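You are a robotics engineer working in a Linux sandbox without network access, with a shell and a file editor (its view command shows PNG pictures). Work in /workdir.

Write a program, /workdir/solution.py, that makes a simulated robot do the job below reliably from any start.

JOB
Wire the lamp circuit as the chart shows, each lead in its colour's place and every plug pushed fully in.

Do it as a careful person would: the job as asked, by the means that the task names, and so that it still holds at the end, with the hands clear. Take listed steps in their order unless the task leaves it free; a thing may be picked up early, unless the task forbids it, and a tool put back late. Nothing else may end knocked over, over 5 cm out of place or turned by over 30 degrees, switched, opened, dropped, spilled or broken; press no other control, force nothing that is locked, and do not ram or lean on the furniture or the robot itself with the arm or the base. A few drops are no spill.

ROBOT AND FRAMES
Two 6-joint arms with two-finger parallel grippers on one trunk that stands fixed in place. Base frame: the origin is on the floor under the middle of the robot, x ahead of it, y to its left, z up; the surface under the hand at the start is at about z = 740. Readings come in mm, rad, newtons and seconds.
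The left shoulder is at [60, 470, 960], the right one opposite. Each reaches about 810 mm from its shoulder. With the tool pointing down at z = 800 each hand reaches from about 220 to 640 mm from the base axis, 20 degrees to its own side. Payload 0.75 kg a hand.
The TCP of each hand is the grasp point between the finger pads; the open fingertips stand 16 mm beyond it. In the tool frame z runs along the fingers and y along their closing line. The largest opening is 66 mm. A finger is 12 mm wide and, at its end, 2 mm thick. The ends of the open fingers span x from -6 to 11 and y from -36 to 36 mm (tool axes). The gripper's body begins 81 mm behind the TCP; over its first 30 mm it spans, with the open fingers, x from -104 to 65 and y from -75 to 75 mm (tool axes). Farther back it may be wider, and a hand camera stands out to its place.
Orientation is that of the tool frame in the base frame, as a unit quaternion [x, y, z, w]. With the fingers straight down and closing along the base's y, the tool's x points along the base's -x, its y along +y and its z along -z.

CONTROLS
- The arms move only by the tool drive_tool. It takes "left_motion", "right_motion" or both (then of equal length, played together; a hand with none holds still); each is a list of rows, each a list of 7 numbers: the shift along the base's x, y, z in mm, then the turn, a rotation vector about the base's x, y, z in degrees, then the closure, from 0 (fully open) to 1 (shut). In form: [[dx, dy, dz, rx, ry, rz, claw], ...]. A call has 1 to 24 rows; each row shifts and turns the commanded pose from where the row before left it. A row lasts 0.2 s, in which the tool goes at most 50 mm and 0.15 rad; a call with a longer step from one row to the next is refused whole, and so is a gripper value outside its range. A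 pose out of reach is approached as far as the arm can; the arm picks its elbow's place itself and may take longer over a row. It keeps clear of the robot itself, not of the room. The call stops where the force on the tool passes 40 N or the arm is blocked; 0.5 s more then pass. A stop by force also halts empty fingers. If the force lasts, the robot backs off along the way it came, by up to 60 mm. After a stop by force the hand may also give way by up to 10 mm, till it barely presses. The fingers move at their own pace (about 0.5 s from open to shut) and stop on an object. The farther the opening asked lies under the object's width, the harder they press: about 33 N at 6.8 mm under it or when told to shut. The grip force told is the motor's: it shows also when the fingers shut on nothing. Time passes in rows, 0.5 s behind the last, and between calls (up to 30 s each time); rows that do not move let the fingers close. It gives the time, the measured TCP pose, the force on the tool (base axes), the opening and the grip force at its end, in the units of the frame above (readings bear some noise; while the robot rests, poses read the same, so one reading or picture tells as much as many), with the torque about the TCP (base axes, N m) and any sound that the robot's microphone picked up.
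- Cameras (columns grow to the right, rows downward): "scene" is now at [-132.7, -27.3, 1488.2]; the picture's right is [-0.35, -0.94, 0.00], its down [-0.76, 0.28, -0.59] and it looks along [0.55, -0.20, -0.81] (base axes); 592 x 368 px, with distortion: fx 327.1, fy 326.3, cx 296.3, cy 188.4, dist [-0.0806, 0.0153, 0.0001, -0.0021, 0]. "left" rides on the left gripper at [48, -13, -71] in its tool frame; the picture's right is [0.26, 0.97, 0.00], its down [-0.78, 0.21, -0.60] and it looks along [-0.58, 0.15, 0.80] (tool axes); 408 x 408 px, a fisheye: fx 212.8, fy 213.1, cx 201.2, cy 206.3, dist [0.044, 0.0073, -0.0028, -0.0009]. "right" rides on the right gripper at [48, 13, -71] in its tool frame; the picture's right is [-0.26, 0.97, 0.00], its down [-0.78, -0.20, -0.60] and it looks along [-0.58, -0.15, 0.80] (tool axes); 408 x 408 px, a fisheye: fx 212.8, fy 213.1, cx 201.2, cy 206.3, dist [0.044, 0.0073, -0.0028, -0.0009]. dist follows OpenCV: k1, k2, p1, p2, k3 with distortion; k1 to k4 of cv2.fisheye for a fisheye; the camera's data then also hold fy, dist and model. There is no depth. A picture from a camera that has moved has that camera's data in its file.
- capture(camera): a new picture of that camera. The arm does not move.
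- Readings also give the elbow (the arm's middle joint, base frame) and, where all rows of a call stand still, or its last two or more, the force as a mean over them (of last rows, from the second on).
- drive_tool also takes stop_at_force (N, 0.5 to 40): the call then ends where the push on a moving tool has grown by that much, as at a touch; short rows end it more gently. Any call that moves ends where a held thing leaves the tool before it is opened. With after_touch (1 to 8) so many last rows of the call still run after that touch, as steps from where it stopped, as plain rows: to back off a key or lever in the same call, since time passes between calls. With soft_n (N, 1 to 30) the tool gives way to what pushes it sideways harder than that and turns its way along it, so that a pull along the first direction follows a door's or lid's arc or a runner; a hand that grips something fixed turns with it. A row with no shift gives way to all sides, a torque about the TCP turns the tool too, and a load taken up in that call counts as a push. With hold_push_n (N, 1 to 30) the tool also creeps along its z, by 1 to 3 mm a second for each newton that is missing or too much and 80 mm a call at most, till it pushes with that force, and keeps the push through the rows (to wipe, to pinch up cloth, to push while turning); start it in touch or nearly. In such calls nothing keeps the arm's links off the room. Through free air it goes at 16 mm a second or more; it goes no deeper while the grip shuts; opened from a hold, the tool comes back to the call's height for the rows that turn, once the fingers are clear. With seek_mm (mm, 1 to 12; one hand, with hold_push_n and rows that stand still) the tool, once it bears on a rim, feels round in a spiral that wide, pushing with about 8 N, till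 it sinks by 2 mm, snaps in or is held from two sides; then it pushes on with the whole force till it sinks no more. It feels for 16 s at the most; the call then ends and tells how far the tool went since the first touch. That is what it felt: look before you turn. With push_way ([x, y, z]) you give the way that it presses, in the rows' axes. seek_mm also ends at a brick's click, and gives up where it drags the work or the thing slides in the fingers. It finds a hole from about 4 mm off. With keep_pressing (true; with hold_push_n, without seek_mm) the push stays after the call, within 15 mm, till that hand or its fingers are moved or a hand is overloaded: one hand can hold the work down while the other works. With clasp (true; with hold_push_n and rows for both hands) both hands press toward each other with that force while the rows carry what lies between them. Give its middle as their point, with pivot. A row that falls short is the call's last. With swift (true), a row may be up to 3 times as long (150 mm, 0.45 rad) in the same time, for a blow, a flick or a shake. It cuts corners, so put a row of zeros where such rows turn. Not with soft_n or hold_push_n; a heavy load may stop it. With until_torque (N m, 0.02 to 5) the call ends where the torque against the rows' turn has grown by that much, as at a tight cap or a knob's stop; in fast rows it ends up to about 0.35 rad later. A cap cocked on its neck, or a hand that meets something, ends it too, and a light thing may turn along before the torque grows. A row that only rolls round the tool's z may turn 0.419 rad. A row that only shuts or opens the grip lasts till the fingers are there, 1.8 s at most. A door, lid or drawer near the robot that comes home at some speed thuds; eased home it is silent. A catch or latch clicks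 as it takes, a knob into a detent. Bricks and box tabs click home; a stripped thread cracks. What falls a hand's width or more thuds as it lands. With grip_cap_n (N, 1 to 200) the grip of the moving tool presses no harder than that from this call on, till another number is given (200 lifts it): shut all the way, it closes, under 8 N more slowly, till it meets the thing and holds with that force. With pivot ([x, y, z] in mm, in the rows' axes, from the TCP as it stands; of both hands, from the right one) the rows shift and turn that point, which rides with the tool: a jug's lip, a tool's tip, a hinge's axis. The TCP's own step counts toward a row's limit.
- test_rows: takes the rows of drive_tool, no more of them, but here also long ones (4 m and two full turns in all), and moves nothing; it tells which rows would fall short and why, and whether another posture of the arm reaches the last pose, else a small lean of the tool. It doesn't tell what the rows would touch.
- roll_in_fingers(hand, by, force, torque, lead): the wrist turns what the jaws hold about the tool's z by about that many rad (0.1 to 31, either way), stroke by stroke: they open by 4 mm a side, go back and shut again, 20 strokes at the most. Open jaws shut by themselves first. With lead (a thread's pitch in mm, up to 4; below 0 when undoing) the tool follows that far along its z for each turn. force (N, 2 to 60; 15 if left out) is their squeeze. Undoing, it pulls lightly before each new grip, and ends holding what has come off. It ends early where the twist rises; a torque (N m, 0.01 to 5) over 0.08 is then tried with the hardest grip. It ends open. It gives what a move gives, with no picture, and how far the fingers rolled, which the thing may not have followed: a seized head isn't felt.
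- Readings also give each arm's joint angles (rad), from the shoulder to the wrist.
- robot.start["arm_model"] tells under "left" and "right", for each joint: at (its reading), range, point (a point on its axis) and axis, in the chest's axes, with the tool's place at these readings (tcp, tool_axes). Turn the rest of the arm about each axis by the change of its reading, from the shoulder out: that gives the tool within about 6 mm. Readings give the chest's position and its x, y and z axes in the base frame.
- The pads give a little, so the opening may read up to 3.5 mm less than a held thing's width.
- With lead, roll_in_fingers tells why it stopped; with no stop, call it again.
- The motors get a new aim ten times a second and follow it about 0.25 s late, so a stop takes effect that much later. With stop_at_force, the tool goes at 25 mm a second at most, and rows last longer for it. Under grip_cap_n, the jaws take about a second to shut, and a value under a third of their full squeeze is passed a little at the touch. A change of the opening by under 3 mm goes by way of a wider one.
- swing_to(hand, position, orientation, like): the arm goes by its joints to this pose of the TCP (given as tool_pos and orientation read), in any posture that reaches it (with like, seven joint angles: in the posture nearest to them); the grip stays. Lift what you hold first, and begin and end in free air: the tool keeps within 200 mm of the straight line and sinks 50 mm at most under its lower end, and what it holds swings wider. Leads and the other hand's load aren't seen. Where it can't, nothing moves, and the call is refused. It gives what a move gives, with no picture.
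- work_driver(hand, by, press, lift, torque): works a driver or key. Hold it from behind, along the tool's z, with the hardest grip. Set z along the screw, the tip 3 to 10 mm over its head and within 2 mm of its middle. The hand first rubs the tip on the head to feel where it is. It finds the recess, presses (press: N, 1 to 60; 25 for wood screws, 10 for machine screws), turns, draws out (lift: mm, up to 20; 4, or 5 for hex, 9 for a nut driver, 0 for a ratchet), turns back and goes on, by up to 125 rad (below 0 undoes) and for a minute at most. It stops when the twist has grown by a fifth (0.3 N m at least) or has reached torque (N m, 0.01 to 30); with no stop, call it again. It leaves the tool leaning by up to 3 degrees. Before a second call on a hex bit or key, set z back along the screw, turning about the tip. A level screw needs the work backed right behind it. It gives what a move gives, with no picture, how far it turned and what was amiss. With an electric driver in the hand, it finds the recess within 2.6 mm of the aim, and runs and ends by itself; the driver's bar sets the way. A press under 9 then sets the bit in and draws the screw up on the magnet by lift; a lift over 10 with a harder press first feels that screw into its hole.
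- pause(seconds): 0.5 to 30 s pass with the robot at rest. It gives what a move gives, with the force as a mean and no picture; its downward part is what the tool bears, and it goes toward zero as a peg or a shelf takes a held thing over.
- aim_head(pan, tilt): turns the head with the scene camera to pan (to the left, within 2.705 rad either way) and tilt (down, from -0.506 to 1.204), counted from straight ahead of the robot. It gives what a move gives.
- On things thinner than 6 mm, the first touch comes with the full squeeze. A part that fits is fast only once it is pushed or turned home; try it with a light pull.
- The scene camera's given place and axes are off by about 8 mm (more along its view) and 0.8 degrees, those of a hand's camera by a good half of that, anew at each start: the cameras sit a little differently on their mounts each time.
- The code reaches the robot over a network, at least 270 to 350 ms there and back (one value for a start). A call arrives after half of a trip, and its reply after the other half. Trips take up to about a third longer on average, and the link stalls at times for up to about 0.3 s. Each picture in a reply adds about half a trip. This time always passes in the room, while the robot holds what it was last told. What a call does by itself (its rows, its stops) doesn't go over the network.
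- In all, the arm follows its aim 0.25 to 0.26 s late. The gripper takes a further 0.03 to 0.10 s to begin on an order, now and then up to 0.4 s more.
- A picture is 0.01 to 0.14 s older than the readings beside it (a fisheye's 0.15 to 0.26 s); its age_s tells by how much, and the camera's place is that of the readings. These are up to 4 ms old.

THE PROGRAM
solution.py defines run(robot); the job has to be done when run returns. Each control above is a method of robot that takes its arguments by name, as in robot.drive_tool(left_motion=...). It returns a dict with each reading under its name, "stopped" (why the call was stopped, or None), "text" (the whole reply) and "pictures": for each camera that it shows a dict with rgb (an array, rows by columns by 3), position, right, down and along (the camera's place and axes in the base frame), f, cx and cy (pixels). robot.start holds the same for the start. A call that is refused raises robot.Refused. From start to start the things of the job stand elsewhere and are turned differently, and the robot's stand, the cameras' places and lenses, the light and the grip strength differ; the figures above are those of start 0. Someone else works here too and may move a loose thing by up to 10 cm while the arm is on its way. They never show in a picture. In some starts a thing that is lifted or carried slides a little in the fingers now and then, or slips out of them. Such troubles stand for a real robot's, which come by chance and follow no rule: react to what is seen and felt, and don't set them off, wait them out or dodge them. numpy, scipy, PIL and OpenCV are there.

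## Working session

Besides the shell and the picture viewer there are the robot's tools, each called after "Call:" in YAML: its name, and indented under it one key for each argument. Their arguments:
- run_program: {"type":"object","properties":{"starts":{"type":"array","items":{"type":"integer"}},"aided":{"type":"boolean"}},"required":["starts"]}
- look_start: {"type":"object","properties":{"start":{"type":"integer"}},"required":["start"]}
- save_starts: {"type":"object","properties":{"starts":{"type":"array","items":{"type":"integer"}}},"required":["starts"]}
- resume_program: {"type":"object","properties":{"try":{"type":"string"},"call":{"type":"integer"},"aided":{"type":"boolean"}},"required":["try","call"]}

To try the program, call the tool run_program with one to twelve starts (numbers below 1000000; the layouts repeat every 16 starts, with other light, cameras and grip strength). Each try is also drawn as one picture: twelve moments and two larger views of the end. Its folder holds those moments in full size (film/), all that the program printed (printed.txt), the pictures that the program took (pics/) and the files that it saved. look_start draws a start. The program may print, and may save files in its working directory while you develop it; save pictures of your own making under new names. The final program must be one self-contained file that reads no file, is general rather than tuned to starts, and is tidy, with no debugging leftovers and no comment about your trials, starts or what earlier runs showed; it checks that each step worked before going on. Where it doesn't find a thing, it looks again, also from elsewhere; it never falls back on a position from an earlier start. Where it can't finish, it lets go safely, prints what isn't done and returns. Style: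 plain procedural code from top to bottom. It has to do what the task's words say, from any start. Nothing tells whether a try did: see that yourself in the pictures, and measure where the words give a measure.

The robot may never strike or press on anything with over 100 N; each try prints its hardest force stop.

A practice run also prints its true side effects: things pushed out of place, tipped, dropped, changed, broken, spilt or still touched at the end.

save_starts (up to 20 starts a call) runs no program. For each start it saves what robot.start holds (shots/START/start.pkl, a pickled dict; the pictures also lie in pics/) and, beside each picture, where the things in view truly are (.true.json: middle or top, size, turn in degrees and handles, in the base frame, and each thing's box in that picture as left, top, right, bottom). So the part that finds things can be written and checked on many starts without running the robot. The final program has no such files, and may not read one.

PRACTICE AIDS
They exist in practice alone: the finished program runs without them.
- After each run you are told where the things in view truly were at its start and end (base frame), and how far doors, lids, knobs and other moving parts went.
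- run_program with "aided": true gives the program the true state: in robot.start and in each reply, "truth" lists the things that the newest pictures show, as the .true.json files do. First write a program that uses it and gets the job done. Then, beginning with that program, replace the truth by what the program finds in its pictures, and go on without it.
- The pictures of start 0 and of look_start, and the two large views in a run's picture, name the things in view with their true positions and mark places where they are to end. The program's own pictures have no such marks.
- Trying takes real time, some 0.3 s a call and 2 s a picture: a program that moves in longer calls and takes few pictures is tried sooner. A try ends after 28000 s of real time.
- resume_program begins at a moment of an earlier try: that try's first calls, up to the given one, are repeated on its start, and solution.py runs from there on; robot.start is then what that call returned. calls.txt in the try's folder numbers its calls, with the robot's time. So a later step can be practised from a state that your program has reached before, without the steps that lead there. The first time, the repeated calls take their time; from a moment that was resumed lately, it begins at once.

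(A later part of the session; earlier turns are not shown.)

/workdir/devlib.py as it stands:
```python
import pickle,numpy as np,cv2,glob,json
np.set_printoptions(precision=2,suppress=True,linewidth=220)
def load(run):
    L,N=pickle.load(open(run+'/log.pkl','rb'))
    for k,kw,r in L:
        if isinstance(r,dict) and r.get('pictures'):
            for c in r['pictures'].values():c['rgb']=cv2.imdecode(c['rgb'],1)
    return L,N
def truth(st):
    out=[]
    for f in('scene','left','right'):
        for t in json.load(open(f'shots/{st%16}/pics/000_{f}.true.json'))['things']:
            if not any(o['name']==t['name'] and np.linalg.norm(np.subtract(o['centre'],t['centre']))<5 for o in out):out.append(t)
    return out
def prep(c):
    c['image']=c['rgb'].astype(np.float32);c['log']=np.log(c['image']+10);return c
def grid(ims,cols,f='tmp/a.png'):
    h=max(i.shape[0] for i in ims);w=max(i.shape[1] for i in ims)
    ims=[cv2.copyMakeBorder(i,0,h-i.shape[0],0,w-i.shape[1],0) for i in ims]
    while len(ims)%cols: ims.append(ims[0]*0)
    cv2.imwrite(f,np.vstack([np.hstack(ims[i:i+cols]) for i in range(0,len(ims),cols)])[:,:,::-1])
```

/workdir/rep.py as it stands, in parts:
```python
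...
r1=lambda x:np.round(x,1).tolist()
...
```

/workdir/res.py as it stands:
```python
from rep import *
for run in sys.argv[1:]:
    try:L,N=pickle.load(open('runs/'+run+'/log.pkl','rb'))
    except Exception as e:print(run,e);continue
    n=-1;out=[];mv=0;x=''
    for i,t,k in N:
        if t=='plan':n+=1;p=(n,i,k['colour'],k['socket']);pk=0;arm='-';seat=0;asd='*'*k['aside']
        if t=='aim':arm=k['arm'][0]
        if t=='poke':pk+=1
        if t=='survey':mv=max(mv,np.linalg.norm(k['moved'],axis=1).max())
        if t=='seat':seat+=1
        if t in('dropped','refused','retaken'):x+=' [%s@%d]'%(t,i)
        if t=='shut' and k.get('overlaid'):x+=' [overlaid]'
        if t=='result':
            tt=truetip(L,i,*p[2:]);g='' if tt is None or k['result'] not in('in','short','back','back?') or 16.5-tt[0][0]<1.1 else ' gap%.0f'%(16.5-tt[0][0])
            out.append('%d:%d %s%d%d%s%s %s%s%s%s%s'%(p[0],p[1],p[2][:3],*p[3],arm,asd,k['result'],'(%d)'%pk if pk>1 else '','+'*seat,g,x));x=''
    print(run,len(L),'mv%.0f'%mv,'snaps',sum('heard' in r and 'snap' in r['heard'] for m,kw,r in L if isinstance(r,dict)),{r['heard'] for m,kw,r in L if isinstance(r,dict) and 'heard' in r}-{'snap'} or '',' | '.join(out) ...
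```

Call:
run_program:
  starts: [118,116,112,121,113,123,126,127,117,122,124,120]

```text
start 118: the program ran to its end; ended at 559 s after 364 calls; force stops 0; side effects: none; picture: runs/019_start118/film.png
truly, at the start (base frame, mm): red test lead middle [381.0, 89.0, 743.0]; red banana plug middle [410.0, 196.0, 746.0], turned -61.0 degrees; red banana plug middle [487.0, 56.0, 746.0], turned -61.0 degrees; yellow test lead middle [338.0, 141.0, 742.0]; yellow banana plug middle [472.0, 243.0, 746.0], turned -101.0 degrees; yellow banana plug middle [422.0, -6.0, 746.0], turned -101.0 degrees; blue test lead middle [360.0, -170.0, 743.0]; blue banana plug middle [465.0, -133.0, 746.0], turned -117.0 degrees; blue banana plug middle [392.0, -276.0, 746.0], turned -117.0 degrees; black test lead middle [337.0, -220.0, 742.0]; black banana plug middle [422.0, -74.0, 746.0], turned -79.0 degrees; black banana plug middle [470.0, -324.0, 746.0], turned -79.0 degrees; ammeter middle [591.0, -94.0, 802.0], turned -90.0 degrees; lamp box middle [596.0, -242.0, 800.0], turned -89.0 degrees; battery supply middle [600.0, 55.0, 795.0], turned -90.0 degrees; switch box middle [593.0, 194.0, 780.0], turned -84.0 degrees
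truly, at the end (base frame, mm): red test lead middle [443.0, 120.0, 770.0]; red banana plug middle [526.0, 168.0, 782.0], turned -85.0 degrees; red banana plug middle [527.0, 79.0, 782.0], turned -90.0 degrees; yellow test lead middle [416.0, 69.0, 756.0]; yellow banana plug middle [522.0, 211.0, 782.0], turned -85.0 degrees; yellow banana plug middle [519.0, -71.0, 782.0], turned -90.0 degrees; blue test lead middle [440.0, -170.0, 771.0]; blue banana plug middle [519.0, -118.0, 782.0], turned -90.0 degrees; blue banana plug middle [526.0, -219.0, 782.0], turned -89.0 degrees; black test lead middle [428.0, -116.0, 756.0]; black banana plug middle [528.0, 31.0, 782.0], turned -89.0 degrees; black banana plug middle [528.0, -263.0, 782.0], turned -90.0 degrees; red t-shirt middle [606.0, -569.0, 774.0]; lamp box middle [601.0, -241.0, 800.0], turned -90.0 degrees; switch box middle [596.0, 196.0, 780.0], turned -85.0 degrees
cpu 70

start 116: the program ran to its end; ended at 480 s after 318 calls; force stops 0; side effects: none; picture: runs/019_start116/film.png
truly, at the start (base frame, mm): red test lead middle [311.0, 145.0, 743.0]; red banana plug middle [396.0, 217.0, 746.0], turned -96.0 degrees; red banana plug middle [378.0, 57.0, 746.0], turned -96.0 degrees; yellow test lead middle [278.0, 135.0, 742.0]; yellow banana plug middle [380.0, 270.0, 746.0], turned -86.0 degrees; yellow banana plug middle [398.0, 16.0, 746.0], turned -86.0 degrees; blue test lead middle [301.0, -168.0, 743.0]; blue banana plug middle [354.0, -71.0, 746.0], turned -75.0 degrees; blue banana plug middle [396.0, -226.0, 746.0], turned -75.0 degrees; black test lead middle [234.0, -164.0, 742.0]; black banana plug middle [336.0, -29.0, 746.0], turned -86.0 degrees; black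 banana plug middle [353.0, -283.0, 746.0], turned -86.0 degrees; ammeter middle [548.0, -103.0, 802.0], turned -89.0 degrees; lamp box middle [550.0, -242.0, 800.0], turned -90.0 degrees; battery supply middle [548.0, 53.0, 795.0], turned -92.0 degrees; switch box middle [543.0, 197.0, 780.0], turned -92.0 degrees
truly, at the end (base frame, mm): red test lead middle [390.0, 130.0, 771.0]; red banana plug middle [471.0, 179.0, 782.0], turned -93.0 degrees; red banana plug middle [476.0, 79.0, 782.0], turned -91.0 degrees; yellow test lead middle [378.0, 73.0, 755.0]; yellow banana plug middle [474.0, 223.0, 782.0], turned -92.0 degrees; yellow banana plug middle [476.0, -80.0, 782.0], turned -89.0 degrees; blue test lead middle [393.0, -173.0, 772.0]; blue banana plug middle [476.0, -128.0, 782.0], turned -90.0 degrees; blue banana plug middle [478.0, -220.0, 782.0], turned -90.0 degrees; black test lead middle [377.0, -118.0, 756.0]; black banana plug middle [475.0, 31.0, 782.0], turned -92.0 degrees; black banana plug middle [478.0, -264.0, 782.0], turned -90.0 degrees; red t-shirt middle [556.0, -569.0, 774.0]; lamp box middle [551.0, -242.0, 800.0], turned -90.0 degrees; switch box middle [545.0, 198.0, 780.0], turned -93.0 degrees
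cpu 62

start 112: the program ran to its end; ended at 587 s after 377 calls; force stops 0; side effects: none; picture: runs/019_start112/film.png
truly, at the start (base frame, mm): red test lead middle [275.0, 137.0, 743.0]; red banana plug middle [364.0, 204.0, 746.0], turned -99.0 degrees; red banana plug middle [338.0, 46.0, 746.0], turned -99.0 degrees; yellow test lead middle [247.0, 108.0, 742.0]; yellow banana plug middle [356.0, 237.0, 746.0], turned -89.0 degrees; yellow banana plug middle [360.0, -17.0, 746.0], turned -89.0 degrees; blue test lead middle [277.0, -165.0, 743.0]; blue banana plug middle [374.0, -111.0, 746.0], turned -107.0 degrees; blue banana plug middle [326.0, -264.0, 746.0], turned -107.0 degrees; black test lead middle [266.0, -192.0, 742.0]; black banana plug middle [381.0, -68.0, 746.0], turned -92.0 degrees; black banana plug middle [373.0, -322.0, 746.0], turned -92.0 degrees; ammeter middle [500.0, -100.0, 802.0], turned -90.0 degrees; lamp box middle [500.0, -242.0, 800.0], turned -90.0 degrees; battery supply middle [493.0, 55.0, 795.0], turned -92.0 degrees; switch box middle [500.0, 197.0, 780.0], turned -90.0 degrees
truly, at the end (base frame, mm): red test lead middle [340.0, 131.0, 772.0]; red banana plug middle [428.0, 176.0, 782.0], turned -91.0 degrees; red banana plug middle [421.0, 82.0, 782.0], turned -92.0 degrees; yellow test lead middle [328.0, 73.0, 755.0]; yellow banana plug middle [428.0, 219.0, 782.0], turned -90.0 degrees; yellow banana plug middle [428.0, -76.0, 782.0], turned -90.0 degrees; blue test lead middle [344.0, -171.0, 771.0]; blue banana plug middle [427.0, -124.0, 782.0], turned -90.0 degrees; blue banana plug middle [428.0, -220.0, 782.0], turned -90.0 degrees; black test lead middle [326.0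, -114.0, 757.0]; black banana plug middle [419.0, 34.0, 782.0], turned -92.0 degrees; black banana plug middle [428.0, -264.0, 782.0], turned -90.0 degrees; red t-shirt middle [506.0, -569.0, 774.0]; lamp box middle [501.0, -242.0, 800.0], turned -90.0 degrees; switch box middle [500.0, 197.0, 780.0], turned -90.0 degrees; ammeter middle [500.0, -100.0, 802.0], turned -90.0 degrees
cpu 62

start 121: the program ran to its end; ended at 534 s after 351 calls; force stops 0; side effects: none; picture: runs/019_start121/film.png
truly, at the start (base frame, mm): red test lead middle [289.0, 265.0, 743.0]; red banana plug middle [339.0, 364.0, 746.0], turned -73.0 degrees; red banana plug middle [386.0, 211.0, 746.0], turned -73.0 degrees; yellow test lead middle [215.0, 277.0, 742.0]; yellow banana plug middle [321.0, 409.0, 746.0], turned -88.0 degrees; yellow banana plug middle [332.0, 155.0, 746.0], turned -87.0 degrees; blue test lead middle [212.0, -14.0, 743.0]; blue banana plug middle [283.0, 71.0, 746.0], turned -86.0 degrees; blue banana plug middle [294.0, -89.0, 746.0], turned -86.0 degrees; black test lead middle [215.0, -1.0, 742.0]; black banana plug middle [334.0, 118.0, 746.0], turned -94.0 degrees; black banana plug middle [317.0, -135.0, 746.0], turned -94.0 degrees; ammeter middle [493.0, 51.0, 802.0], turned -92.0 degrees; lamp box middle [495.0, -90.0, 800.0], turned -95.0 degrees; battery supply middle [500.0, 205.0, 795.0], turned -90.0 degrees; switch box middle [500.0, 347.0, 780.0], turned -90.0 degrees
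truly, at the end (base frame, mm): red test lead middle [344.0, 277.0, 771.0]; red banana plug middle [428.0, 325.0, 782.0], turned -90.0 degrees; red banana plug middle [427.0, 229.0, 782.0], turned -90.0 degrees; yellow test lead middle [324.0, 225.0, 756.0]; yellow banana plug middle [427.0, 369.0, 782.0], turned -90.0 degrees; yellow banana plug middle [423.0, 78.0, 782.0], turned -92.0 degrees; blue test lead middle [341.0, -20.0, 772.0]; blue banana plug middle [421.0, 30.0, 782.0], turned -92.0 degrees; blue banana plug middle [428.0, -71.0, 782.0], turned -90.0 degrees; black test lead middle [328.0, 33.0, 756.0]; black banana plug middle [427.0, 181.0, 782.0], turned -90.0 degrees; black banana plug middle [428.0, -115.0, 782.0], turned -90.0 degrees; red t-shirt middle [506.0, -419.0, 774.0]; switch box middle [501.0, 347.0, 780.0], turned -90.0 degrees; battery supply middle [500.0, 205.0, 795.0], turned -90.0 degrees
cpu 64

start 113: the program ran to its end; ended at 596 s after 416 calls; force stops 0; side effects: none; picture: runs/019_start113/film.png
truly, at the start (base frame, mm): red test lead middle [305.0, 253.0, 743.0]; red banana plug middle [402.0, 307.0, 746.0], turned -107.0 degrees; red banana plug middle [355.0, 154.0, 746.0], turned -107.0 degrees; yellow test lead middle [270.0, 241.0, 742.0]; yellow banana plug middle [392.0, 357.0, 746.0], turned -95.0 degrees; yellow banana plug middle [368.0, 104.0, 746.0], turned -95.0 degrees; blue test lead middle [305.0, -104.0, 743.0]; blue banana plug middle [368.0, -12.0, 746.0], turned -80.0 degrees; blue banana plug middle [394.0, -170.0, 746.0], turned -80.0 degrees; black test lead middle [277.0, -22.0, 742.0]; black banana plug middle [435.0, 36.0, 746.0], turned -119.0 degrees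; black banana plug middle [313.0, -187.0, 746.0], turned -119.0 degrees; ammeter middle [545.0, 4.0, 802.0], turned -91.0 degrees; lamp box middle [548.0, -141.0, 800.0], turned -93.0 degrees; switch box middle [544.0, 303.0, 780.0], turned -85.0 degrees; battery supply middle [550.0, 155.0, 795.0], turned -90.0 degrees
truly, at the end (base frame, mm): red test lead middle [395.0, 232.0, 771.0]; red banana plug middle [478.0, 286.0, 782.0], turned -90.0 degrees; red banana plug middle [477.0, 179.0, 782.0], turned -90.0 degrees; yellow test lead middle [377.0, 181.0, 757.0]; yellow banana plug middle [477.0, 330.0, 782.0], turned -90.0 degrees; yellow banana plug middle [474.0, 27.0, 782.0], turned -90.0 degrees; blue test lead middle [392.0, -67.0, 771.0]; blue banana plug middle [475.0, -21.0, 782.0], turned -90.0 degrees; blue banana plug middle [477.0, -119.0, 782.0], turned -91.0 degrees; black test lead middle [378.0, -15.0, 756.0]; black banana plug middle [478.0, 131.0, 782.0], turned -90.0 degrees; black banana plug middle [476.0, -162.0, 782.0], turned -92.0 degrees; red t-shirt middle [556.0, -469.0, 774.0]; switch box middle [550.0, 308.0, 780.0], turned -90.0 degrees; battery supply middle [550.0, 155.0, 795.0], turned -90.0 degrees
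cpu 74

start 123: the program ran to its end; ended at 728 s after 414 calls; force stops 1, the hardest at 40 N; side effects: none; picture: runs/019_start123/film.png
truly, at the start (base frame, mm): red test lead middle [288.0, 239.0, 743.0]; red banana plug middle [360.0, 323.0, 746.0], turned -87.0 degrees; red banana plug middle [368.0, 163.0, 746.0], turned -87.0 degrees; yellow test lead middle [239.0, 261.0, 742.0]; yellow banana plug middle [360.0, 378.0, 746.0], turned -95.0 degrees; yellow banana plug middle [339.0, 125.0, 746.0], turned -95.0 degrees; blue test lead middle [237.0, 4.0, 743.0]; blue banana plug middle [314.0, 78.0, 746.0], turned -94.0 degrees; blue banana plug middle [314.0, -81.0, 746.0], turned -94.0 degrees; black test lead middle [255.0, -78.0, 743.0]; black banana plug middle [382.0, 34.0, 746.0], turned -97.0 degrees; black banana plug middle [350.0, -219.0, 746.0], turned -97.0 degrees; ammeter middle [499.0, -4.0, 802.0], turned -89.0 degrees; lamp box middle [496.0, -154.0, 800.0], turned -96.0 degrees; switch box middle [489.0, 302.0, 780.0], turned -86.0 degrees; battery supply middle [490.0, 161.0, 795.0], turned -87.0 degrees
truly, at the end (base frame, mm): red test lead middle [338.0, 232.0, 773.0]; red banana plug middle [428.0, 282.0, 782.0], turned -91.0 degrees; red banana plug middle [415.0, 181.0, 782.0], turned -87.0 degrees; yellow test lead middle [331.0, 172.0, 754.0]; yellow banana plug middle [428.0, 326.0, 782.0], turned -90.0 degrees; yellow banana plug middle [426.0, 19.0, 782.0], turned -89.0 degrees; blue test lead middle [345.0, -69.0, 767.0]; blue banana plug middle [428.0, -29.0, 782.0], turned -90.0 degrees; blue banana plug middle [426.0, -129.0, 782.0], turned -93.0 degrees; black test lead middle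 [325.0, -100.0, 756.0]; black banana plug middle [421.0, 58.0, 746.0], turned -69.0 degrees; black banana plug middle [424.0, -173.0, 782.0], turned -94.0 degrees; red t-shirt middle [506.0, -469.0, 774.0]; switch box middle [500.0, 304.0, 780.0], turned -90.0 degrees; battery supply middle [490.0, 161.0, 795.0], turned -87.0 degrees; lamp box middle [497.0, -156.0, 800.0], turned -94.0 degrees
Not done: there is no plug in the right socket of the supply.
cpu 91

start 126: the program ran to its end; ended at 469 s after 309 calls; force stops 0; side effects: none; picture: runs/019_start126/film.png
truly, at the start (base frame, mm): red test lead middle [318.0, 22.0, 745.0]; red banana plug middle [325.0, 124.0, 746.0], turned -54.0 degrees; red banana plug middle [429.0, 22.0, 746.0], turned -45.0 degrees; yellow test lead middle [323.0, 97.0, 742.0]; yellow banana plug middle [436.0, 221.0, 746.0], turned -91.0 degrees; yellow banana plug middle [430.0, -33.0, 746.0], turned -91.0 degrees; blue test lead middle [312.0, -244.0, 743.0]; blue banana plug middle [382.0, -162.0, 746.0], turned -85.0 degrees; blue banana plug middle [396.0, -321.0, 746.0], turned -85.0 degrees; black test lead middle [250.0, -161.0, 742.0]; black banana plug middle [400.0, -84.0, 746.0], turned -112.0 degrees; black banana plug middle [306.0, -320.0, 746.0], turned -112.0 degrees; ammeter middle [546.0, -147.0, 802.0], turned -88.0 degrees; switch box middle [550.0, 147.0, 780.0], turned -90.0 degrees; battery supply middle [550.0, 5.0, 795.0], turned -90.0 degrees; lamp box middle [550.0, -292.0, 800.0], turned -90.0 degrees
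truly, at the end (base frame, mm): red test lead middle [394.0, 77.0, 771.0]; red banana plug middle [478.0, 125.0, 782.0], turned -90.0 degrees; red banana plug middle [477.0, 29.0, 782.0], turned -90.0 degrees; yellow test lead middle [377.0, 20.0, 756.0]; yellow banana plug middle [478.0, 168.0, 782.0], turned -90.0 degrees; yellow banana plug middle [475.0, -126.0, 782.0], turned -88.0 degrees; blue test lead middle [393.0, -216.0, 772.0]; blue banana plug middle [477.0, -174.0, 782.0], turned -88.0 degrees; blue banana plug middle [477.0, -270.0, 782.0], turned -90.0 degrees; black test lead middle [378.0, -167.0, 756.0]; black banana plug middle [477.0, -19.0, 782.0], turned -90.0 degrees; black banana plug middle [478.0, -314.0, 782.0], turned -90.0 degrees; lamp box middle [551.0, -292.0, 800.0], turned -90.0 degrees; red t-shirt middle [556.0, -619.0, 774.0]; ammeter middle [548.0, -147.0, 802.0], turned -88.0 degrees; switch box middle [550.0, 147.0, 780.0], turned -90.0 degrees
cpu 53

start 127: the program ran to its end; ended at 798 s after 480 calls; force stops 11, the hardest at 55 N; side effects: none; picture: runs/019_start127/film.png
truly, at the start (base frame, mm): red test lead middle [257.0, 80.0, 743.0]; red banana plug middle [356.0, 129.0, 746.0], turned -110.0 degrees; red banana plug middle [302.0, -22.0, 746.0], turned -110.0 degrees; yellow test lead middle [222.0, 82.0, 742.0]; yellow banana plug middle [357.0, 184.0, 746.0], turned -101.0 degrees; yellow banana plug middle [306.0, -65.0, 746.0], turned -101.0 degrees; blue test lead middle [280.0, -242.0, 743.0]; blue banana plug middle [361.0, -167.0, 746.0], turned -94.0 degrees; blue banana plug middle [351.0, -327.0, 746.0], turned -94.0 degrees; black test lead middle [210.0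, -236.0, 742.0]; black banana plug middle [334.0, -121.0, 746.0], turned -96.0 degrees; black banana plug middle [307.0, -374.0, 746.0], turned -96.0 degrees; ammeter middle [493.0, -148.0, 802.0], turned -96.0 degrees; battery supply middle [500.0, 5.0, 795.0], turned -90.0 degrees; switch box middle [500.0, 147.0, 780.0], turned -90.0 degrees; lamp box middle [494.0, -299.0, 800.0], turned -96.0 degrees
truly, at the end (base frame, mm): red test lead middle [344.0, 77.0, 770.0]; red banana plug middle [428.0, 125.0, 782.0], turned -90.0 degrees; red banana plug middle [427.0, 29.0, 782.0], turned -90.0 degrees; yellow test lead middle [287.0, 55.0, 750.0]; yellow banana plug middle [427.0, 169.0, 782.0], turned -90.0 degrees; yellow banana plug middle [365.0, -72.0, 746.0], turned -90.0 degrees; blue test lead middle [285.0, -216.0, 743.0]; blue banana plug middle [362.0, -181.0, 746.0], turned -123.0 degrees; blue banana plug middle [358.0, -276.0, 746.0], turned -78.0 degrees; black test lead middle [190.0, -233.0, 743.0]; black banana plug middle [300.0, -140.0, 749.0], turned -104.0 degrees; black banana plug middle [310.0, -325.0, 746.0], turned -79.0 degrees; lamp box middle [494.0, -299.0, 800.0], turned -96.0 degrees; red t-shirt middle [506.0, -619.0, 774.0]; ammeter middle [493.0, -148.0, 802.0], turned -96.0 degrees; switch box middle [501.0, 147.0, 780.0], turned -90.0 degrees
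Not done: there is no plug in the right socket of the supply.
Not done: there is no plug in the left socket of the ammeter.
Not done: there is no plug in the right socket of the ammeter.
Not done: there is no plug in the left socket of the lamp.
Not done: there is no plug in the right socket of the lamp.
cpu 129

start 117: the program ran to its end; ended at 453 s after 312 calls; force stops 0; side effects: none; picture: runs/019_start117/film.png
truly, at the start (base frame, mm): red test lead middle [318.0, 212.0, 743.0]; red banana plug middle [396.0, 291.0, 746.0], turned -90.0 degrees; red banana plug middle [395.0, 131.0, 746.0], turned -90.0 degrees; yellow test lead middle [314.0, 215.0, 742.0]; yellow banana plug middle [417.0, 349.0, 746.0], turned -86.0 degrees; yellow banana plug middle [433.0, 95.0, 746.0], turned -86.0 degrees; blue test lead middle [333.0, -104.0, 743.0]; blue banana plug middle [393.0, -11.0, 746.0], turned -79.0 degrees; blue banana plug middle [424.0, -168.0, 746.0], turned -79.0 degrees; black test lead middle [274.0, -81.0, 742.0]; black banana plug middle [402.0, 28.0, 746.0], turned -98.0 degrees; black banana plug middle [365.0, -223.0, 746.0], turned -98.0 degrees; switch box middle [539.0, 297.0, 780.0], turned -89.0 degrees; battery supply middle [550.0, 155.0, 795.0], turned -90.0 degrees; ammeter middle [550.0, 0.0, 802.0], turned -90.0 degrees; lamp box middle [537.0, -135.0, 800.0], turned -89.0 degrees
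truly, at the end (base frame, mm): red test lead middle [390.0, 230.0, 771.0]; red banana plug middle [468.0, 282.0, 782.0], turned -93.0 degrees; red banana plug middle [478.0, 179.0, 782.0], turned -90.0 degrees; yellow test lead middle [376.0, 178.0, 755.0]; yellow banana plug middle [470.0, 326.0, 782.0], turned -93.0 degrees; yellow banana plug middle [478.0, 24.0, 782.0], turned -90.0 degrees; blue test lead middle [390.0, -72.0, 771.0]; blue banana plug middle [478.0, -24.0, 782.0], turned -90.0 degrees; blue banana plug middle [467.0, -121.0, 782.0], turned -86.0 degrees; black test lead middle [376.0, -19.0, 756.0]; black banana plug middle [478.0, 131.0, 782.0], turned -90.0 degrees; black banana plug middle [471.0, -165.0, 782.0], turned -86.0 degrees; red t-shirt middle [556.0, -469.0, 774.0]; switch box middle [542.0, 300.0, 780.0], turned -93.0 degrees; battery supply middle [550.0, 155.0, 795.0], turned -90.0 degrees
cpu 54

start 122: the program ran to its end; ended at 456 s after 302 calls; force stops 0; side effects: none; picture: runs/019_start122/film.png
truly, at the start (base frame, mm): red test lead middle [381.0, 106.0, 743.0]; red banana plug middle [445.0, 196.0, 746.0], turned -81.0 degrees; red banana plug middle [469.0, 38.0, 746.0], turned -81.0 degrees; yellow test lead middle [348.0, 106.0, 742.0]; yellow banana plug middle [456.0, 235.0, 746.0], turned -89.0 degrees; yellow banana plug middle [463.0, -19.0, 746.0], turned -89.0 degrees; blue test lead middle [355.0, -171.0, 743.0]; blue banana plug middle [447.0, -110.0, 746.0], turned -103.0 degrees; blue banana plug middle [412.0, -266.0, 746.0], turned -103.0 degrees; black test lead middle [348.0, -189.0, 742.0]; black banana plug middle [467.0, -69.0, 746.0], turned -94.0 degrees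; black banana plug middle [450.0, -322.0, 746.0], turned -94.0 degrees; battery supply middle [600.0, 55.0, 795.0], turned -90.0 degrees; switch box middle [597.0, 201.0, 780.0], turned -92.0 degrees; ammeter middle [585.0, -93.0, 802.0], turned -90.0 degrees; lamp box middle [600.0, -242.0, 800.0], turned -90.0 degrees
truly, at the end (base frame, mm): red test lead middle [443.0, 131.0, 771.0]; red banana plug middle [525.0, 182.0, 782.0], turned -93.0 degrees; red banana plug middle [528.0, 79.0, 782.0], turned -90.0 degrees; yellow test lead middle [421.0, 82.0, 755.0]; yellow banana plug middle [527.0, 226.0, 782.0], turned -92.0 degrees; yellow banana plug middle [513.0, -70.0, 782.0], turned -90.0 degrees; blue test lead middle [437.0, -171.0, 771.0]; blue banana plug middle [513.0, -118.0, 782.0], turned -90.0 degrees; blue banana plug middle [527.0, -220.0, 782.0], turned -89.0 degrees; black test lead middle [426.0, -114.0, 759.0]; black banana plug middle [528.0, 31.0, 782.0], turned -90.0 degrees; black banana plug middle [528.0, -264.0, 782.0], turned -90.0 degrees; red t-shirt middle [606.0, -569.0, 774.0]; lamp box middle [601.0, -242.0, 800.0], turned -90.0 degrees
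cpu 51

start 124: the program ran to its end; ended at 559 s after 373 calls; force stops 0; side effects: none; picture: runs/019_start124/film.png
truly, at the start (base frame, mm): red test lead middle [301.0, 259.0, 743.0]; red banana plug middle [374.0, 343.0, 746.0], turned -87.0 degrees; red banana plug middle [382.0, 183.0, 746.0], turned -87.0 degrees; yellow test lead middle [283.0, 249.0, 742.0]; yellow banana plug middle [391.0, 379.0, 746.0], turned -88.0 degrees; yellow banana plug middle [398.0, 125.0, 746.0], turned -88.0 degrees; blue test lead middle [327.0, -14.0, 743.0]; blue banana plug middle [392.0, 57.0, 746.0], turned -99.0 degrees; blue banana plug middle [417.0, -85.0, 746.0], turned -86.0 degrees; black test lead middle [305.0, -41.0, 742.0]; black banana plug middle [412.0, 92.0, 746.0], turned -82.0 degrees; black banana plug middle [425.0, -161.0, 746.0], turned -90.0 degrees; ammeter middle [549.0, 45.0, 802.0], turned -91.0 degrees; lamp box middle [536.0, -93.0, 800.0], turned -88.0 degrees; switch box middle [543.0, 345.0, 780.0], turned -86.0 degrees; battery supply middle [550.0, 205.0, 795.0], turned -90.0 degrees
truly, at the end (base frame, mm): red test lead middle [393.0, 270.0, 770.0]; red banana plug middle [476.0, 318.0, 782.0], turned -86.0 degrees; red banana plug middle [478.0, 229.0, 782.0], turned -90.0 degrees; yellow test lead middle [373.0, 212.0, 756.0]; yellow banana plug middle [472.0, 361.0, 782.0], turned -85.0 degrees; yellow banana plug middle [478.0, 69.0, 782.0], turned -91.0 degrees; blue test lead middle [392.0, -30.0, 772.0]; blue banana plug middle [478.0, 21.0, 782.0], turned -91.0 degrees; blue banana plug middle [473.0, -82.0, 782.0], turned -86.0 degrees; black test lead middle [384.0, 26.0, 755.0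]; black banana plug middle [478.0, 181.0, 782.0], turned -90.0 degrees; black banana plug middle [476.0, -126.0, 782.0], turned -87.0 degrees; switch box middle [547.0, 345.0, 780.0], turned -85.0 degrees; red t-shirt middle [556.0, -419.0, 774.0]; battery supply middle [550.0, 205.0, 795.0], turned -90.0 degrees
cpu 64

start 120: the program ran to its end; ended at 460 s after 305 calls; force stops 0; side effects: none; picture: runs/019_start120/film.png
truly, at the start (base frame, mm): red test lead middle [351.0, 202.0, 743.0]; red banana plug middle [412.0, 295.0, 746.0], turned -79.0 degrees; red banana plug middle [442.0, 138.0, 746.0], turned -79.0 degrees; yellow test lead middle [327.0, 188.0, 742.0]; yellow banana plug middle [410.0, 335.0, 746.0], turned -78.0 degrees; yellow banana plug middle [462.0, 86.0, 746.0], turned -78.0 degrees; blue test lead middle [368.0, -74.0, 743.0]; blue banana plug middle [455.0, -5.0, 746.0], turned -97.0 degrees; blue banana plug middle [434.0, -163.0, 746.0], turned -97.0 degrees; black test lead middle [314.0, -99.0, 742.0]; black banana plug middle [413.0, 37.0, 746.0], turned -85.0 degrees; black banana plug middle [436.0, -216.0, 746.0], turned -85.0 degrees; ammeter middle [588.0, 0.0, 802.0], turned -91.0 degrees; switch box middle [596.0, 297.0, 780.0], turned -85.0 degrees; battery supply middle [600.0, 155.0, 795.0], turned -90.0 degrees; lamp box middle [600.0, -142.0, 800.0], turned -90.0 degrees
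truly, at the end (base frame, mm): red test lead middle [445.0, 229.0, 771.0]; red banana plug middle [528.0, 280.0, 782.0], turned -90.0 degrees; red banana plug middle [528.0, 179.0, 782.0], turned -90.0 degrees; yellow test lead middle [427.0, 177.0, 755.0]; yellow banana plug middle [528.0, 324.0, 782.0], turned -90.0 degrees; yellow banana plug middle [526.0, 29.0, 782.0], turned -92.0 degrees; blue test lead middle [443.0, -67.0, 771.0]; blue banana plug middle [523.0, -19.0, 782.0], turned -93.0 degrees; blue banana plug middle [528.0, -120.0, 782.0], turned -90.0 degrees; black test lead middle [428.0, -15.0, 757.0]; black banana plug middle [527.0, 131.0, 782.0], turned -90.0 degrees; black banana plug middle [528.0, -164.0, 782.0], turned -90.0 degrees; red t-shirt middle [606.0, -469.0, 774.0]; switch box middle [601.0, 302.0, 780.0], turned -90.0 degrees
cpu 54
```

```bash
cd /workdir; python3 res.py $(ls runs | grep 019_)
```

```text
019_start112 378 mv5 snaps 8  0:40 red01l in | 1:74 red10l in | 2:107 blu21r in(2) | 3:157 blu30r in | 4:189 yel00l in(2)+ | 5:261 bla11r in | 6:295 yel20r missed [dropped@305] | 7:311 bla31r in | 8:344 yel20r in 
019_start113 417 mv10 snaps 8  0:36 red01l in | 1:68 red10l moved | 2:84 blu21l in | 3:117 blu30r in(2) | 4:164 yel00l in+ | 5:213 bla31r in | 6:249 red10l in(3) | 7:316 yel20l* moved | 8:334 bla11l in(2) | 9:384 yel20l in 
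019_start116 319 mv6 snaps 8  0:36 red01l in | 1:71 red10l in | 2:103 blu21r in | 3:135 blu30r in | 4:167 yel00l in | 5:202 bla31r in | 6:234 bla11r* moved | 7:252 yel20r in | 8:285 bla11l in 
019_start117 313 mv7 snaps 8  0:34 red01l in | 1:66 red10l in | 2:97 blu21r in | 3:130 blu30r in | 4:162 yel00l in | 5:196 bla31r in | 6:228 bla11l in(2) | 7:279 yel20l in 
019_start118 365 mv10 snaps 8  0:36 red01l in | 1:68 red10l in(2) | 2:122 blu21r in | 3:156 blu30r in | 4:190 yel00l in | 5:225 bla31r in | 6:260 yel20r* moved | 7:278 bla11r in(2) | 8:330 yel20r in 
019_start120 306 mv8 snaps 8  0:34 red01l in | 1:66 red10l in | 2:98 blu21r in | 3:134 blu30r in | 4:167 yel00l in | 5:204 bla11l in | 6:236 yel20l in | 7:272 bla31r in 
019_start121 352 mv4 snaps 8  0:34 red01l in | 1:66 red10l in(2) | 2:115 blu21l moved | 3:132 blu30r in | 4:166 yel00l in | 5:201 bla31r in | 6:236 blu21l in | 7:270 yel20l* moved | 8:288 bla11l in | 9:319 yel20l in 
019_start122 303 mv6 snaps 8  0:36 red01l in | 1:67 red10l in | 2:100 blu21r in | 3:131 blu30r in | 4:163 yel00l in | 5:200 bla11r in | 6:235 yel20r in | 7:269 bla31r in 
019_start123 415 mv13 snaps 7  0:36 red01l in | 1:67 red10l in | 2:98 blu21l in | 3:130 blu30r in | 4:162 yel00l in [retaken@174] | 5:200 bla31r in | 6:232 yel20l in | 7:265 bla11l no grip | 8:277 bla11l no grip [dropped@284] | 9:291 bla11l* no grip | 10:307 bla11l no grip | 11:319 bla11l no grip | 12:333 bla11l* no grip | 13:345 bla11l no grip | 14:357 bla11l no way [refused@362] | 15:367 bla11l* no way | 16:372 bla11r no way | 17:379 bla11l no way | 18:384 bla11l* no way | 19:389 bla11l no way | 20:394 bla11l no way | 21:399 bla11l* no way | 22:404 bla11l no way | 23:411 bla11l no way 
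019_start124 374 mv13 snaps 8  0:32 red01l in | 1:66 red10l in | 2:102 blu21l in(2) | 3:153 blu30r in | 4:185 yel00l in(3) | 5:255 bla31r in | 6:288 yel20l* moved | 7:305 bla11l in | 8:338 yel20l in 
019_start126 310 mv5 snaps 8  0:32 red01l in | 1:64 red10l in(2) | 2:115 blu21r in | 3:147 blu30r in | 4:179 yel00l in | 5:211 bla31r in | 6:244 yel20r in | 7:277 bla11r in 
019_start127 481 mv10 snaps 3  0:36 red01l in | 1:68 red10l in | 2:100 blu21r no grip | 3:112 blu30r no grip [dropped@123] | 4:129 yel00l in [dropped@139] | 5:163 blu21r no grip | 6:175 blu30r no grip [dropped@186] | 7:193 blu21r* moved | 8:210 blu30r* moved [dropped@217] | 9:226 bla31r missed [dropped@233] [dropped@250] | 10:255 bla31r missed [dropped@262] | 11:282 bla31r* moved [dropped@289] | 12:298 blu21r no grip | 13:310 blu30r no grip [dropped@317] | 14:322 bla31r missed [dropped@329] [dropped@347] | 15:352 yel20r* no grip | 16:364 yel20r* moved | 17:380 bla11r no grip | 18:392 bla11r no way | 19:401 bla11r* no grip | 20:413 bla11r no grip | 21:425 bla11r* no grip | 22:437 bla11r* moved | 23:454 yel20r missed [retaken@466] [retaken@468] [retaken@471] [retaken@473] 
```

View /workdir/runs/019_start127/film.png

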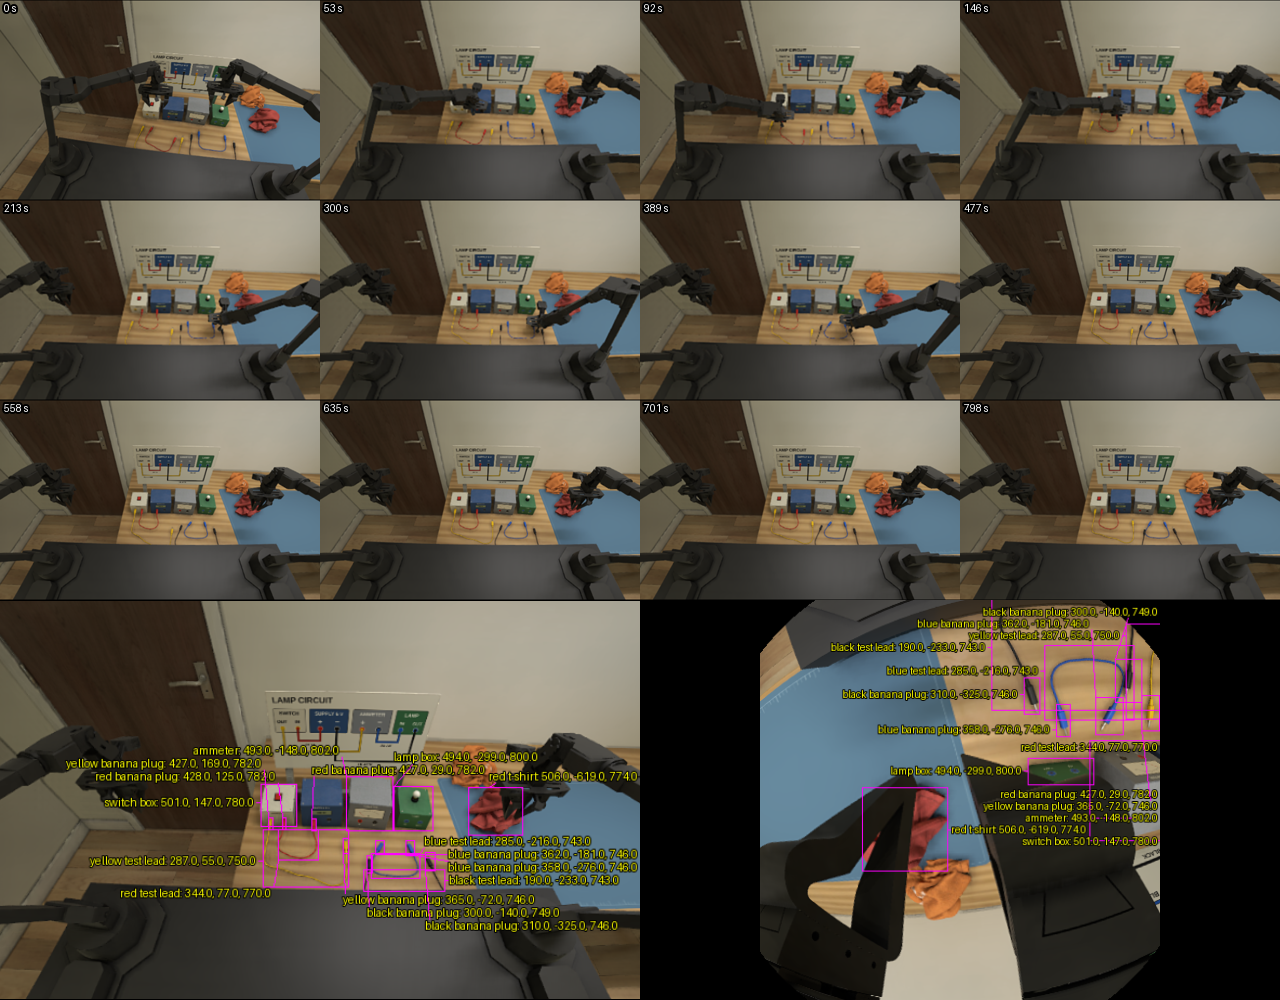

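```bash
cd /workdir; python3 rep.py 019_start127 2 3 9 | cut -c1-200; python3 - <<'E'
from rep import *
L,N=load('runs/019_start127')
for i,t,k in N:
    if t=='look' and i<40:print(i,k['arm'],k['seen'],r1(k['state'][(0 if k['arm']=='left' else 24):][:24]*np.r_[[1000]*12,1,1,1,[1000]*3,1,1,1,[1000]*3]),r1(k['state'][48:]))
E
```

```text
== 2 100 blue (2, 1) False [370.0, -167.4, 746.0, 0.0]
 aim right ((25, np.float64(35.0)), None)
  look 102 [(2, 1)] [441.1, -166.3] 
 hover [372.9, -167.7, 743.1, -3.9] [0.0, 0.0, 0.0, 0.0]
 way right (25, np.float64(35.0)) None
 down [-1.5, -0.1, 1.3] [-0.6, -0.1, 4.4] [-2.3, -4.5, 2.1]
 down [-0.1, 0.0, 0.2] [-0.6, 0.1, 4.5] [-3.5, -3.6, 3.1]
  look 105 [(2, 1)] [441.2, -166.3] 
 fit 0.84 [372.5, -167.7, 743.5, -3.4] [0.007000000216066837, 0.0010000000474974513, 0.007000000216066837, 0.0]
 down [0.1, -0.7, 0.8] [-0.5, 0.1, 4.0] [-2.6, -2.9, 2.5]
 down [-1.3, 0.3, 7.1] [-0.5, -0.2, 3.9] [-13.6, -11.2, 22.7]
  result 109 {'result': 'no grip'}
 survey 112 [10.0, 0.4, -0.1, 0.3, 0.1, -1.9, -3.9, -0.3]
== 3 112 blue (3, 0) False [358.0, -326.6, 746.0, -10.0]
 aim right ((30, np.float64(35.0)), None)
  look 114 [] [447.4, -269.7] 
 hover [365.9, -328.5, 743.4, -3.9] [0.013000000268220901, 0.004999999888241291, 0.008999999612569809, 0.0]
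 aim right ((5, np.float64(26.0)), [365.9, -272.5, 746.0, 0.0])
  look 116 [] [447.4, -269.7] 
 hover [360.5, -326.2, 743.8, -4.0] [0.0020000000949949026, 0.0020000000949949026, 0.0, 0.0]
 aim right ((30, np.float64(35.0)), None)
  look 118 [(2, 1)] [447.0, -269.8] 
 hover [364.9, -328.3, 743.1, -3.7] [0.0, 0.0, 0.0, 0.0]
 way right (30, np.float64(35.0)) None
 down [-4.5, -4.3, -2.6] [-0.9, 1.2, 0.1] [-2.8, -1.4, 3.3]
 down [-2.1, -1.4, -0.8] [-1.0, 1.4, 0.2] [-2.3, -2.0, 3.5]
  look 121 [] [447.0, -269.8] 
 fit 0.78 [364.3, -328.4, 743.9, -3.0] [0.0, 0.0, 0.0010000000474974513, 0.0]
 down [-1.6, 0.4, 0.4] [-0.9, 1.5, -0.5] [-3.8, -1.8, 5.6]
  dropped 123 {'arm': 'right', 'stopped': 'stopped in row 1 (right hand): the force on the tool passed its limit at 46 N (the readings are from after the stop); the commanded pose is now the measured 
 down [-2.6, 0.2, 7.1] [-0.5, 1.2, -0.6] [-3.3, -1.8, 5.4]
 down [-2.5, 0.4, 7.1] [0.0, 0.0, 0.0] [-4.3, -2.0, 7.1]
  result 126 {'result': 'no grip'}
 survey 129 [9.9, 0.2, -0.2, 0.2, 0.2, -2.0, -3.7, -0.2]
== 9 226 black (3, 1) False [313.0, -373.9, 746.0, -10.0]
 aim right ((30, np.float64(35.0)), None)
  look 228 [] [442.9, -314.0] 
 hover [320.6, -376.1, 743.8, -6.1] [0.0, 0.0, 0.0, 0.0]
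 way right (30, np.float64(35.0)) None
 down [-6.8, -3.9, -3.6] [-1.0, 0.8, -3.8] [-4.0, -1.1, 2.6]
 down [-0.8, 1.6, 1.0] [-0.8, 0.8, -2.9] [-3.4, 0.1, 5.7]
  look 231 [] [442.9, -314.0] 
 fit 0.67 [324.6, -374.6, 744.5, -5.4] [0.0, 0.0, 0.0, 0.0]
 down [-0.7, -3.8, 0.3] [-1.2, 1.3, -4.4] [-5.9, -1.8, 9.5]
  dropped 233 {'arm': 'right', 'stopped': 'stopped in row 1 (right hand): the force on the tool passed its limit at 55 N (the readings are from after the stop); the commanded pose is now the measured 
 down [-2.3, -4.5, 7.0] [-1.1, 0.7, -4.7] [-4.0, -1.8, 6.9]
 down [-2.4, -4.6, 7.0] [0.0, 0.0, 0.0] [-7.1, -1.8, 16.4]
 shut 11.0 [-23.4, 0.0, 33.3]
  look 237 [(2, 0), (2, 1)] [442.8, -314.0] 
 held 0.49 [-4.3, -1.3, -1.1] [-0.7, 4.3, 0.5]
  stage 237 {'askew': 5.3, 'step': 9.95, 'seen': False}
  look 239 [(2, 0), (2, 1)] [442.7, -314.0] 
 held 0.49 [0.2, -0.1, -0.2] [0.2, 0.3, -0.2]
  stage 239 {'askew': 0.5, 'step': 9.95, 'seen': False}
  look 241 [(2, 0), (2, 1)] [442.6, -314.1] 
 held 0.47 [-0.2, 0.1, 0.0] [-0.0, -0.1, 0.1]
  stage 241 {'askew': 0.21, 'step': 9.95, 'seen': False}
 run 50 [-0.4, -1.1, 1.4] [-2.8, -2.6, 1.6] 
 run 35 [0.4, 0.8, -0.3] [-4.2, -2.9, 1.9] 
  look 244 [(2, 1)] [443.5, -314.1] 
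 held 0.48 [0.4, 0.5, 5.3] [0.0, -5.6, 0.6]
 run 24 [0.3, -0.2, 1.1] [-2.7, -2.2, 2.6] 
  look 246 [(2, 1)] [443.2, -314.1] 
 held 0.46 [-0.1, 0.1, -0.2] [-0.0, 0.2, 0.1]
  lay 248 {'e': [0.37, -3.72, 10.2], 'f': [1.2, 1.4, 2.2], 'width': 11.0}
  lay 249 {'e': [-1.91, -5.57, 2.8], 'f': [-13.1, -5.3, 29.8], 'width': 11.0}
  dropped 250 {'arm': 'right', 'stopped': 'stopped in row 1 (right hand): the force on the tool passed its limit at 48 N (the readings are from after the stop); the commanded pose is now the measured 
  lay 250 {'e': [-1.67, -4.76, 2.76], 'f': [-3.9, 0.8, 4.9], 'width': 11.0}
  result 252 {'result': 'missed'}
 survey 255 [9.4, 0.9, -0.1, -0.9, 0.1, -1.2, -3.9, 0.9]
10 right [(2, 0), (2, 1)] [2.2, -15.2, 20.5, -0.8, -16.1, -0.0, 0.5, 0.1, 0.0, 0.1, 0.2, -0.0, -0.2, -0.0, 0.2, 0.3, -0.5, 0.4, 0.0, -0.0, -0.0, 0.2, -0.1, -0.0] [508.8, 140.4, 0.0, 502.8, -1.6, 0.0, 497.2, -157.5, 0.0, 494.8, -305.6, 0.0]
12 right [(2, 0), (2, 1), (3, 0)] [-4.7, -21.4, 18.0, -6.8, -48.8, 11.3, 4.4, 1.2, 0.1, 1.9, -6.3, -3.5, -0.5, -0.2, 0.2, 1.6, -0.1, -0.7, 0.1, 0.0, -0.1, -0.6, -0.0, 0.3] [523.8, 144.7, 0.0, 517.8, 2.7, 0.0, 508.1, -152.8, -0.1, 514.9, -301.3, -0.0]
14 right [(3, 0)] [2.5, -17.5, 10.6, -4.3, -48.0, 37.0, 1.2, 12.8, -8.9, 2.7, -20.9, -6.6, -0.4, -0.3, 0.6, -0.9, -2.1, 0.4, 0.2, 0.2, -0.2, -0.6, -0.8, 1.1] [520.2, 147.3, 0.0, 514.2, 5.3, 0.0, 506.3, -151.2, -0.1, 509.2, -297.3, -0.0]
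16 right [(3, 0), (3, 1)] [10.7, -16.4, 6.8, -4.9, -47.6, 36.4, -0.7, 12.4, 0.5, 2.0, -26.4, -0.7, -0.3, -0.4, 0.5, -0.3, -1.0, 1.7, 0.3, 0.2, -0.2, -0.8, -1.1, 1.1] [517.5, 149.7, 0.0, 511.5, 7.7, 0.0, 503.9, -146.5, -0.1, 506.2, -296.9, -0.1]
18 right [(1, 0), (2, 0), (1, 1), (2, 1)] [9.7, -15.8, 6.7, -4.8, -44.6, 36.7, 0.1, 12.7, -1.8, 0.2, -27.2, -1.3, -0.3, -0.4, 0.5, 0.3, -0.6, 1.6, 0.3, 0.2, -0.2, -0.9, -0.7, 1.1] [517.1, 148.8, 0.0, 510.2, 6.2, 0.0, 504.0, -147.1, -0.1, 506.1, -297.5, -0.1]
25 left [(1, 0), (2, 0), (1, 1), (2, 1)] [-4.0, -7.5, 21.1, 2.9, -41.2, 2.9, -0.9, 0.6, -0.2, -0.2, -0.5, 0.3, 0.1, 0.0, -0.2, 0.5, 0.6, 0.6, -0.0, 0.0, 0.0, 0.2, 0.0, -0.1] [516.4, 149.2, 0.0, 509.3, 6.7, 0.0, 503.2, -146.8, -0.1, 505.5, -297.2, -0.1]
27 left [(1, 0), (0, 0), (0, 1), (1, 1)] [-9.8, -8.5, 15.4, 24.0, -44.4, -22.9, 0.6, -2.0, -0.3, -5.8, 5.4, 2.7, 0.7, 0.2, -0.2, 1.8, -0.3, 1.5, -0.1, 0.1, 0.0, -0.7, 0.8, 0.7] [507.2, 147.2, 0.0, 507.6, 4.9, 0.0, 501.2, -148.4, -0.1, 503.0, -298.7, -0.1]
29 left [(1, 0), (0, 0), (0, 1), (1, 1)] [-13.7, -8.0, 8.3, 32.3, -39.5, -38.5, -7.6, 6.7, 3.3, -2.9, 2.6, -2.1, 0.6, -0.1, -0.4, 0.7, 0.9, 2.2, 0.1, 0.3, 0.1, 0.6, 1.1, 1.2] [509.6, 146.9, 0.0, 509.6, 4.7, -0.0, 502.6, -148.5, -0.1, 504.1, -298.7, -0.1]
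31 left [(1, 0), (0, 0), (0, 1), (1, 1)] [-13.8, -4.3, -4.5, 34.8, -23.1, -38.4, -0.2, 4.9, 2.0, -2.4, 1.4, -3.6, 0.7, 0.1, -1.2, -1.4, 4.1, 2.2, 0.2, 0.4, 0.2, 2.6, 1.2, 1.2] [508.3, 146.7, 0.0, 508.7, 4.5, -0.0, 501.9, -148.8, -0.1, 503.5, -299.1, -0.1]
33 left [(1, 0), (2, 0), (1, 1), (2, 1)] [-13.8, -5.6, -4.0, 34.8, -23.6, -38.3, -0.4, 4.6, 2.4, -2.4, 1.0, -3.7, 0.7, 0.1, -1.3, -0.7, 4.4, 2.2, 0.2, 0.4, 0.3, 3.0, 0.9, 1.2] [508.2, 146.8, 0.0, 508.5, 4.7, 0.0, 501.8, -148.7, -0.1, 503.4, -299.0, -0.1]
38 left [(0, 1)] [-13.8, -5.8, -3.6, 34.8, -23.7, -38.0, -0.3, 4.7, 2.4, -2.3, 1.0, -3.8, 0.7, 0.1, -1.2, -0.7, 4.3, 2.2, 0.2, 0.5, 0.3, 2.9, 1.0, 1.2] [508.1, 146.9, 0.0, 508.4, 4.7, 0.0, 501.7, -148.6, -0.1, 503.3, -298.9, -0.1]
```

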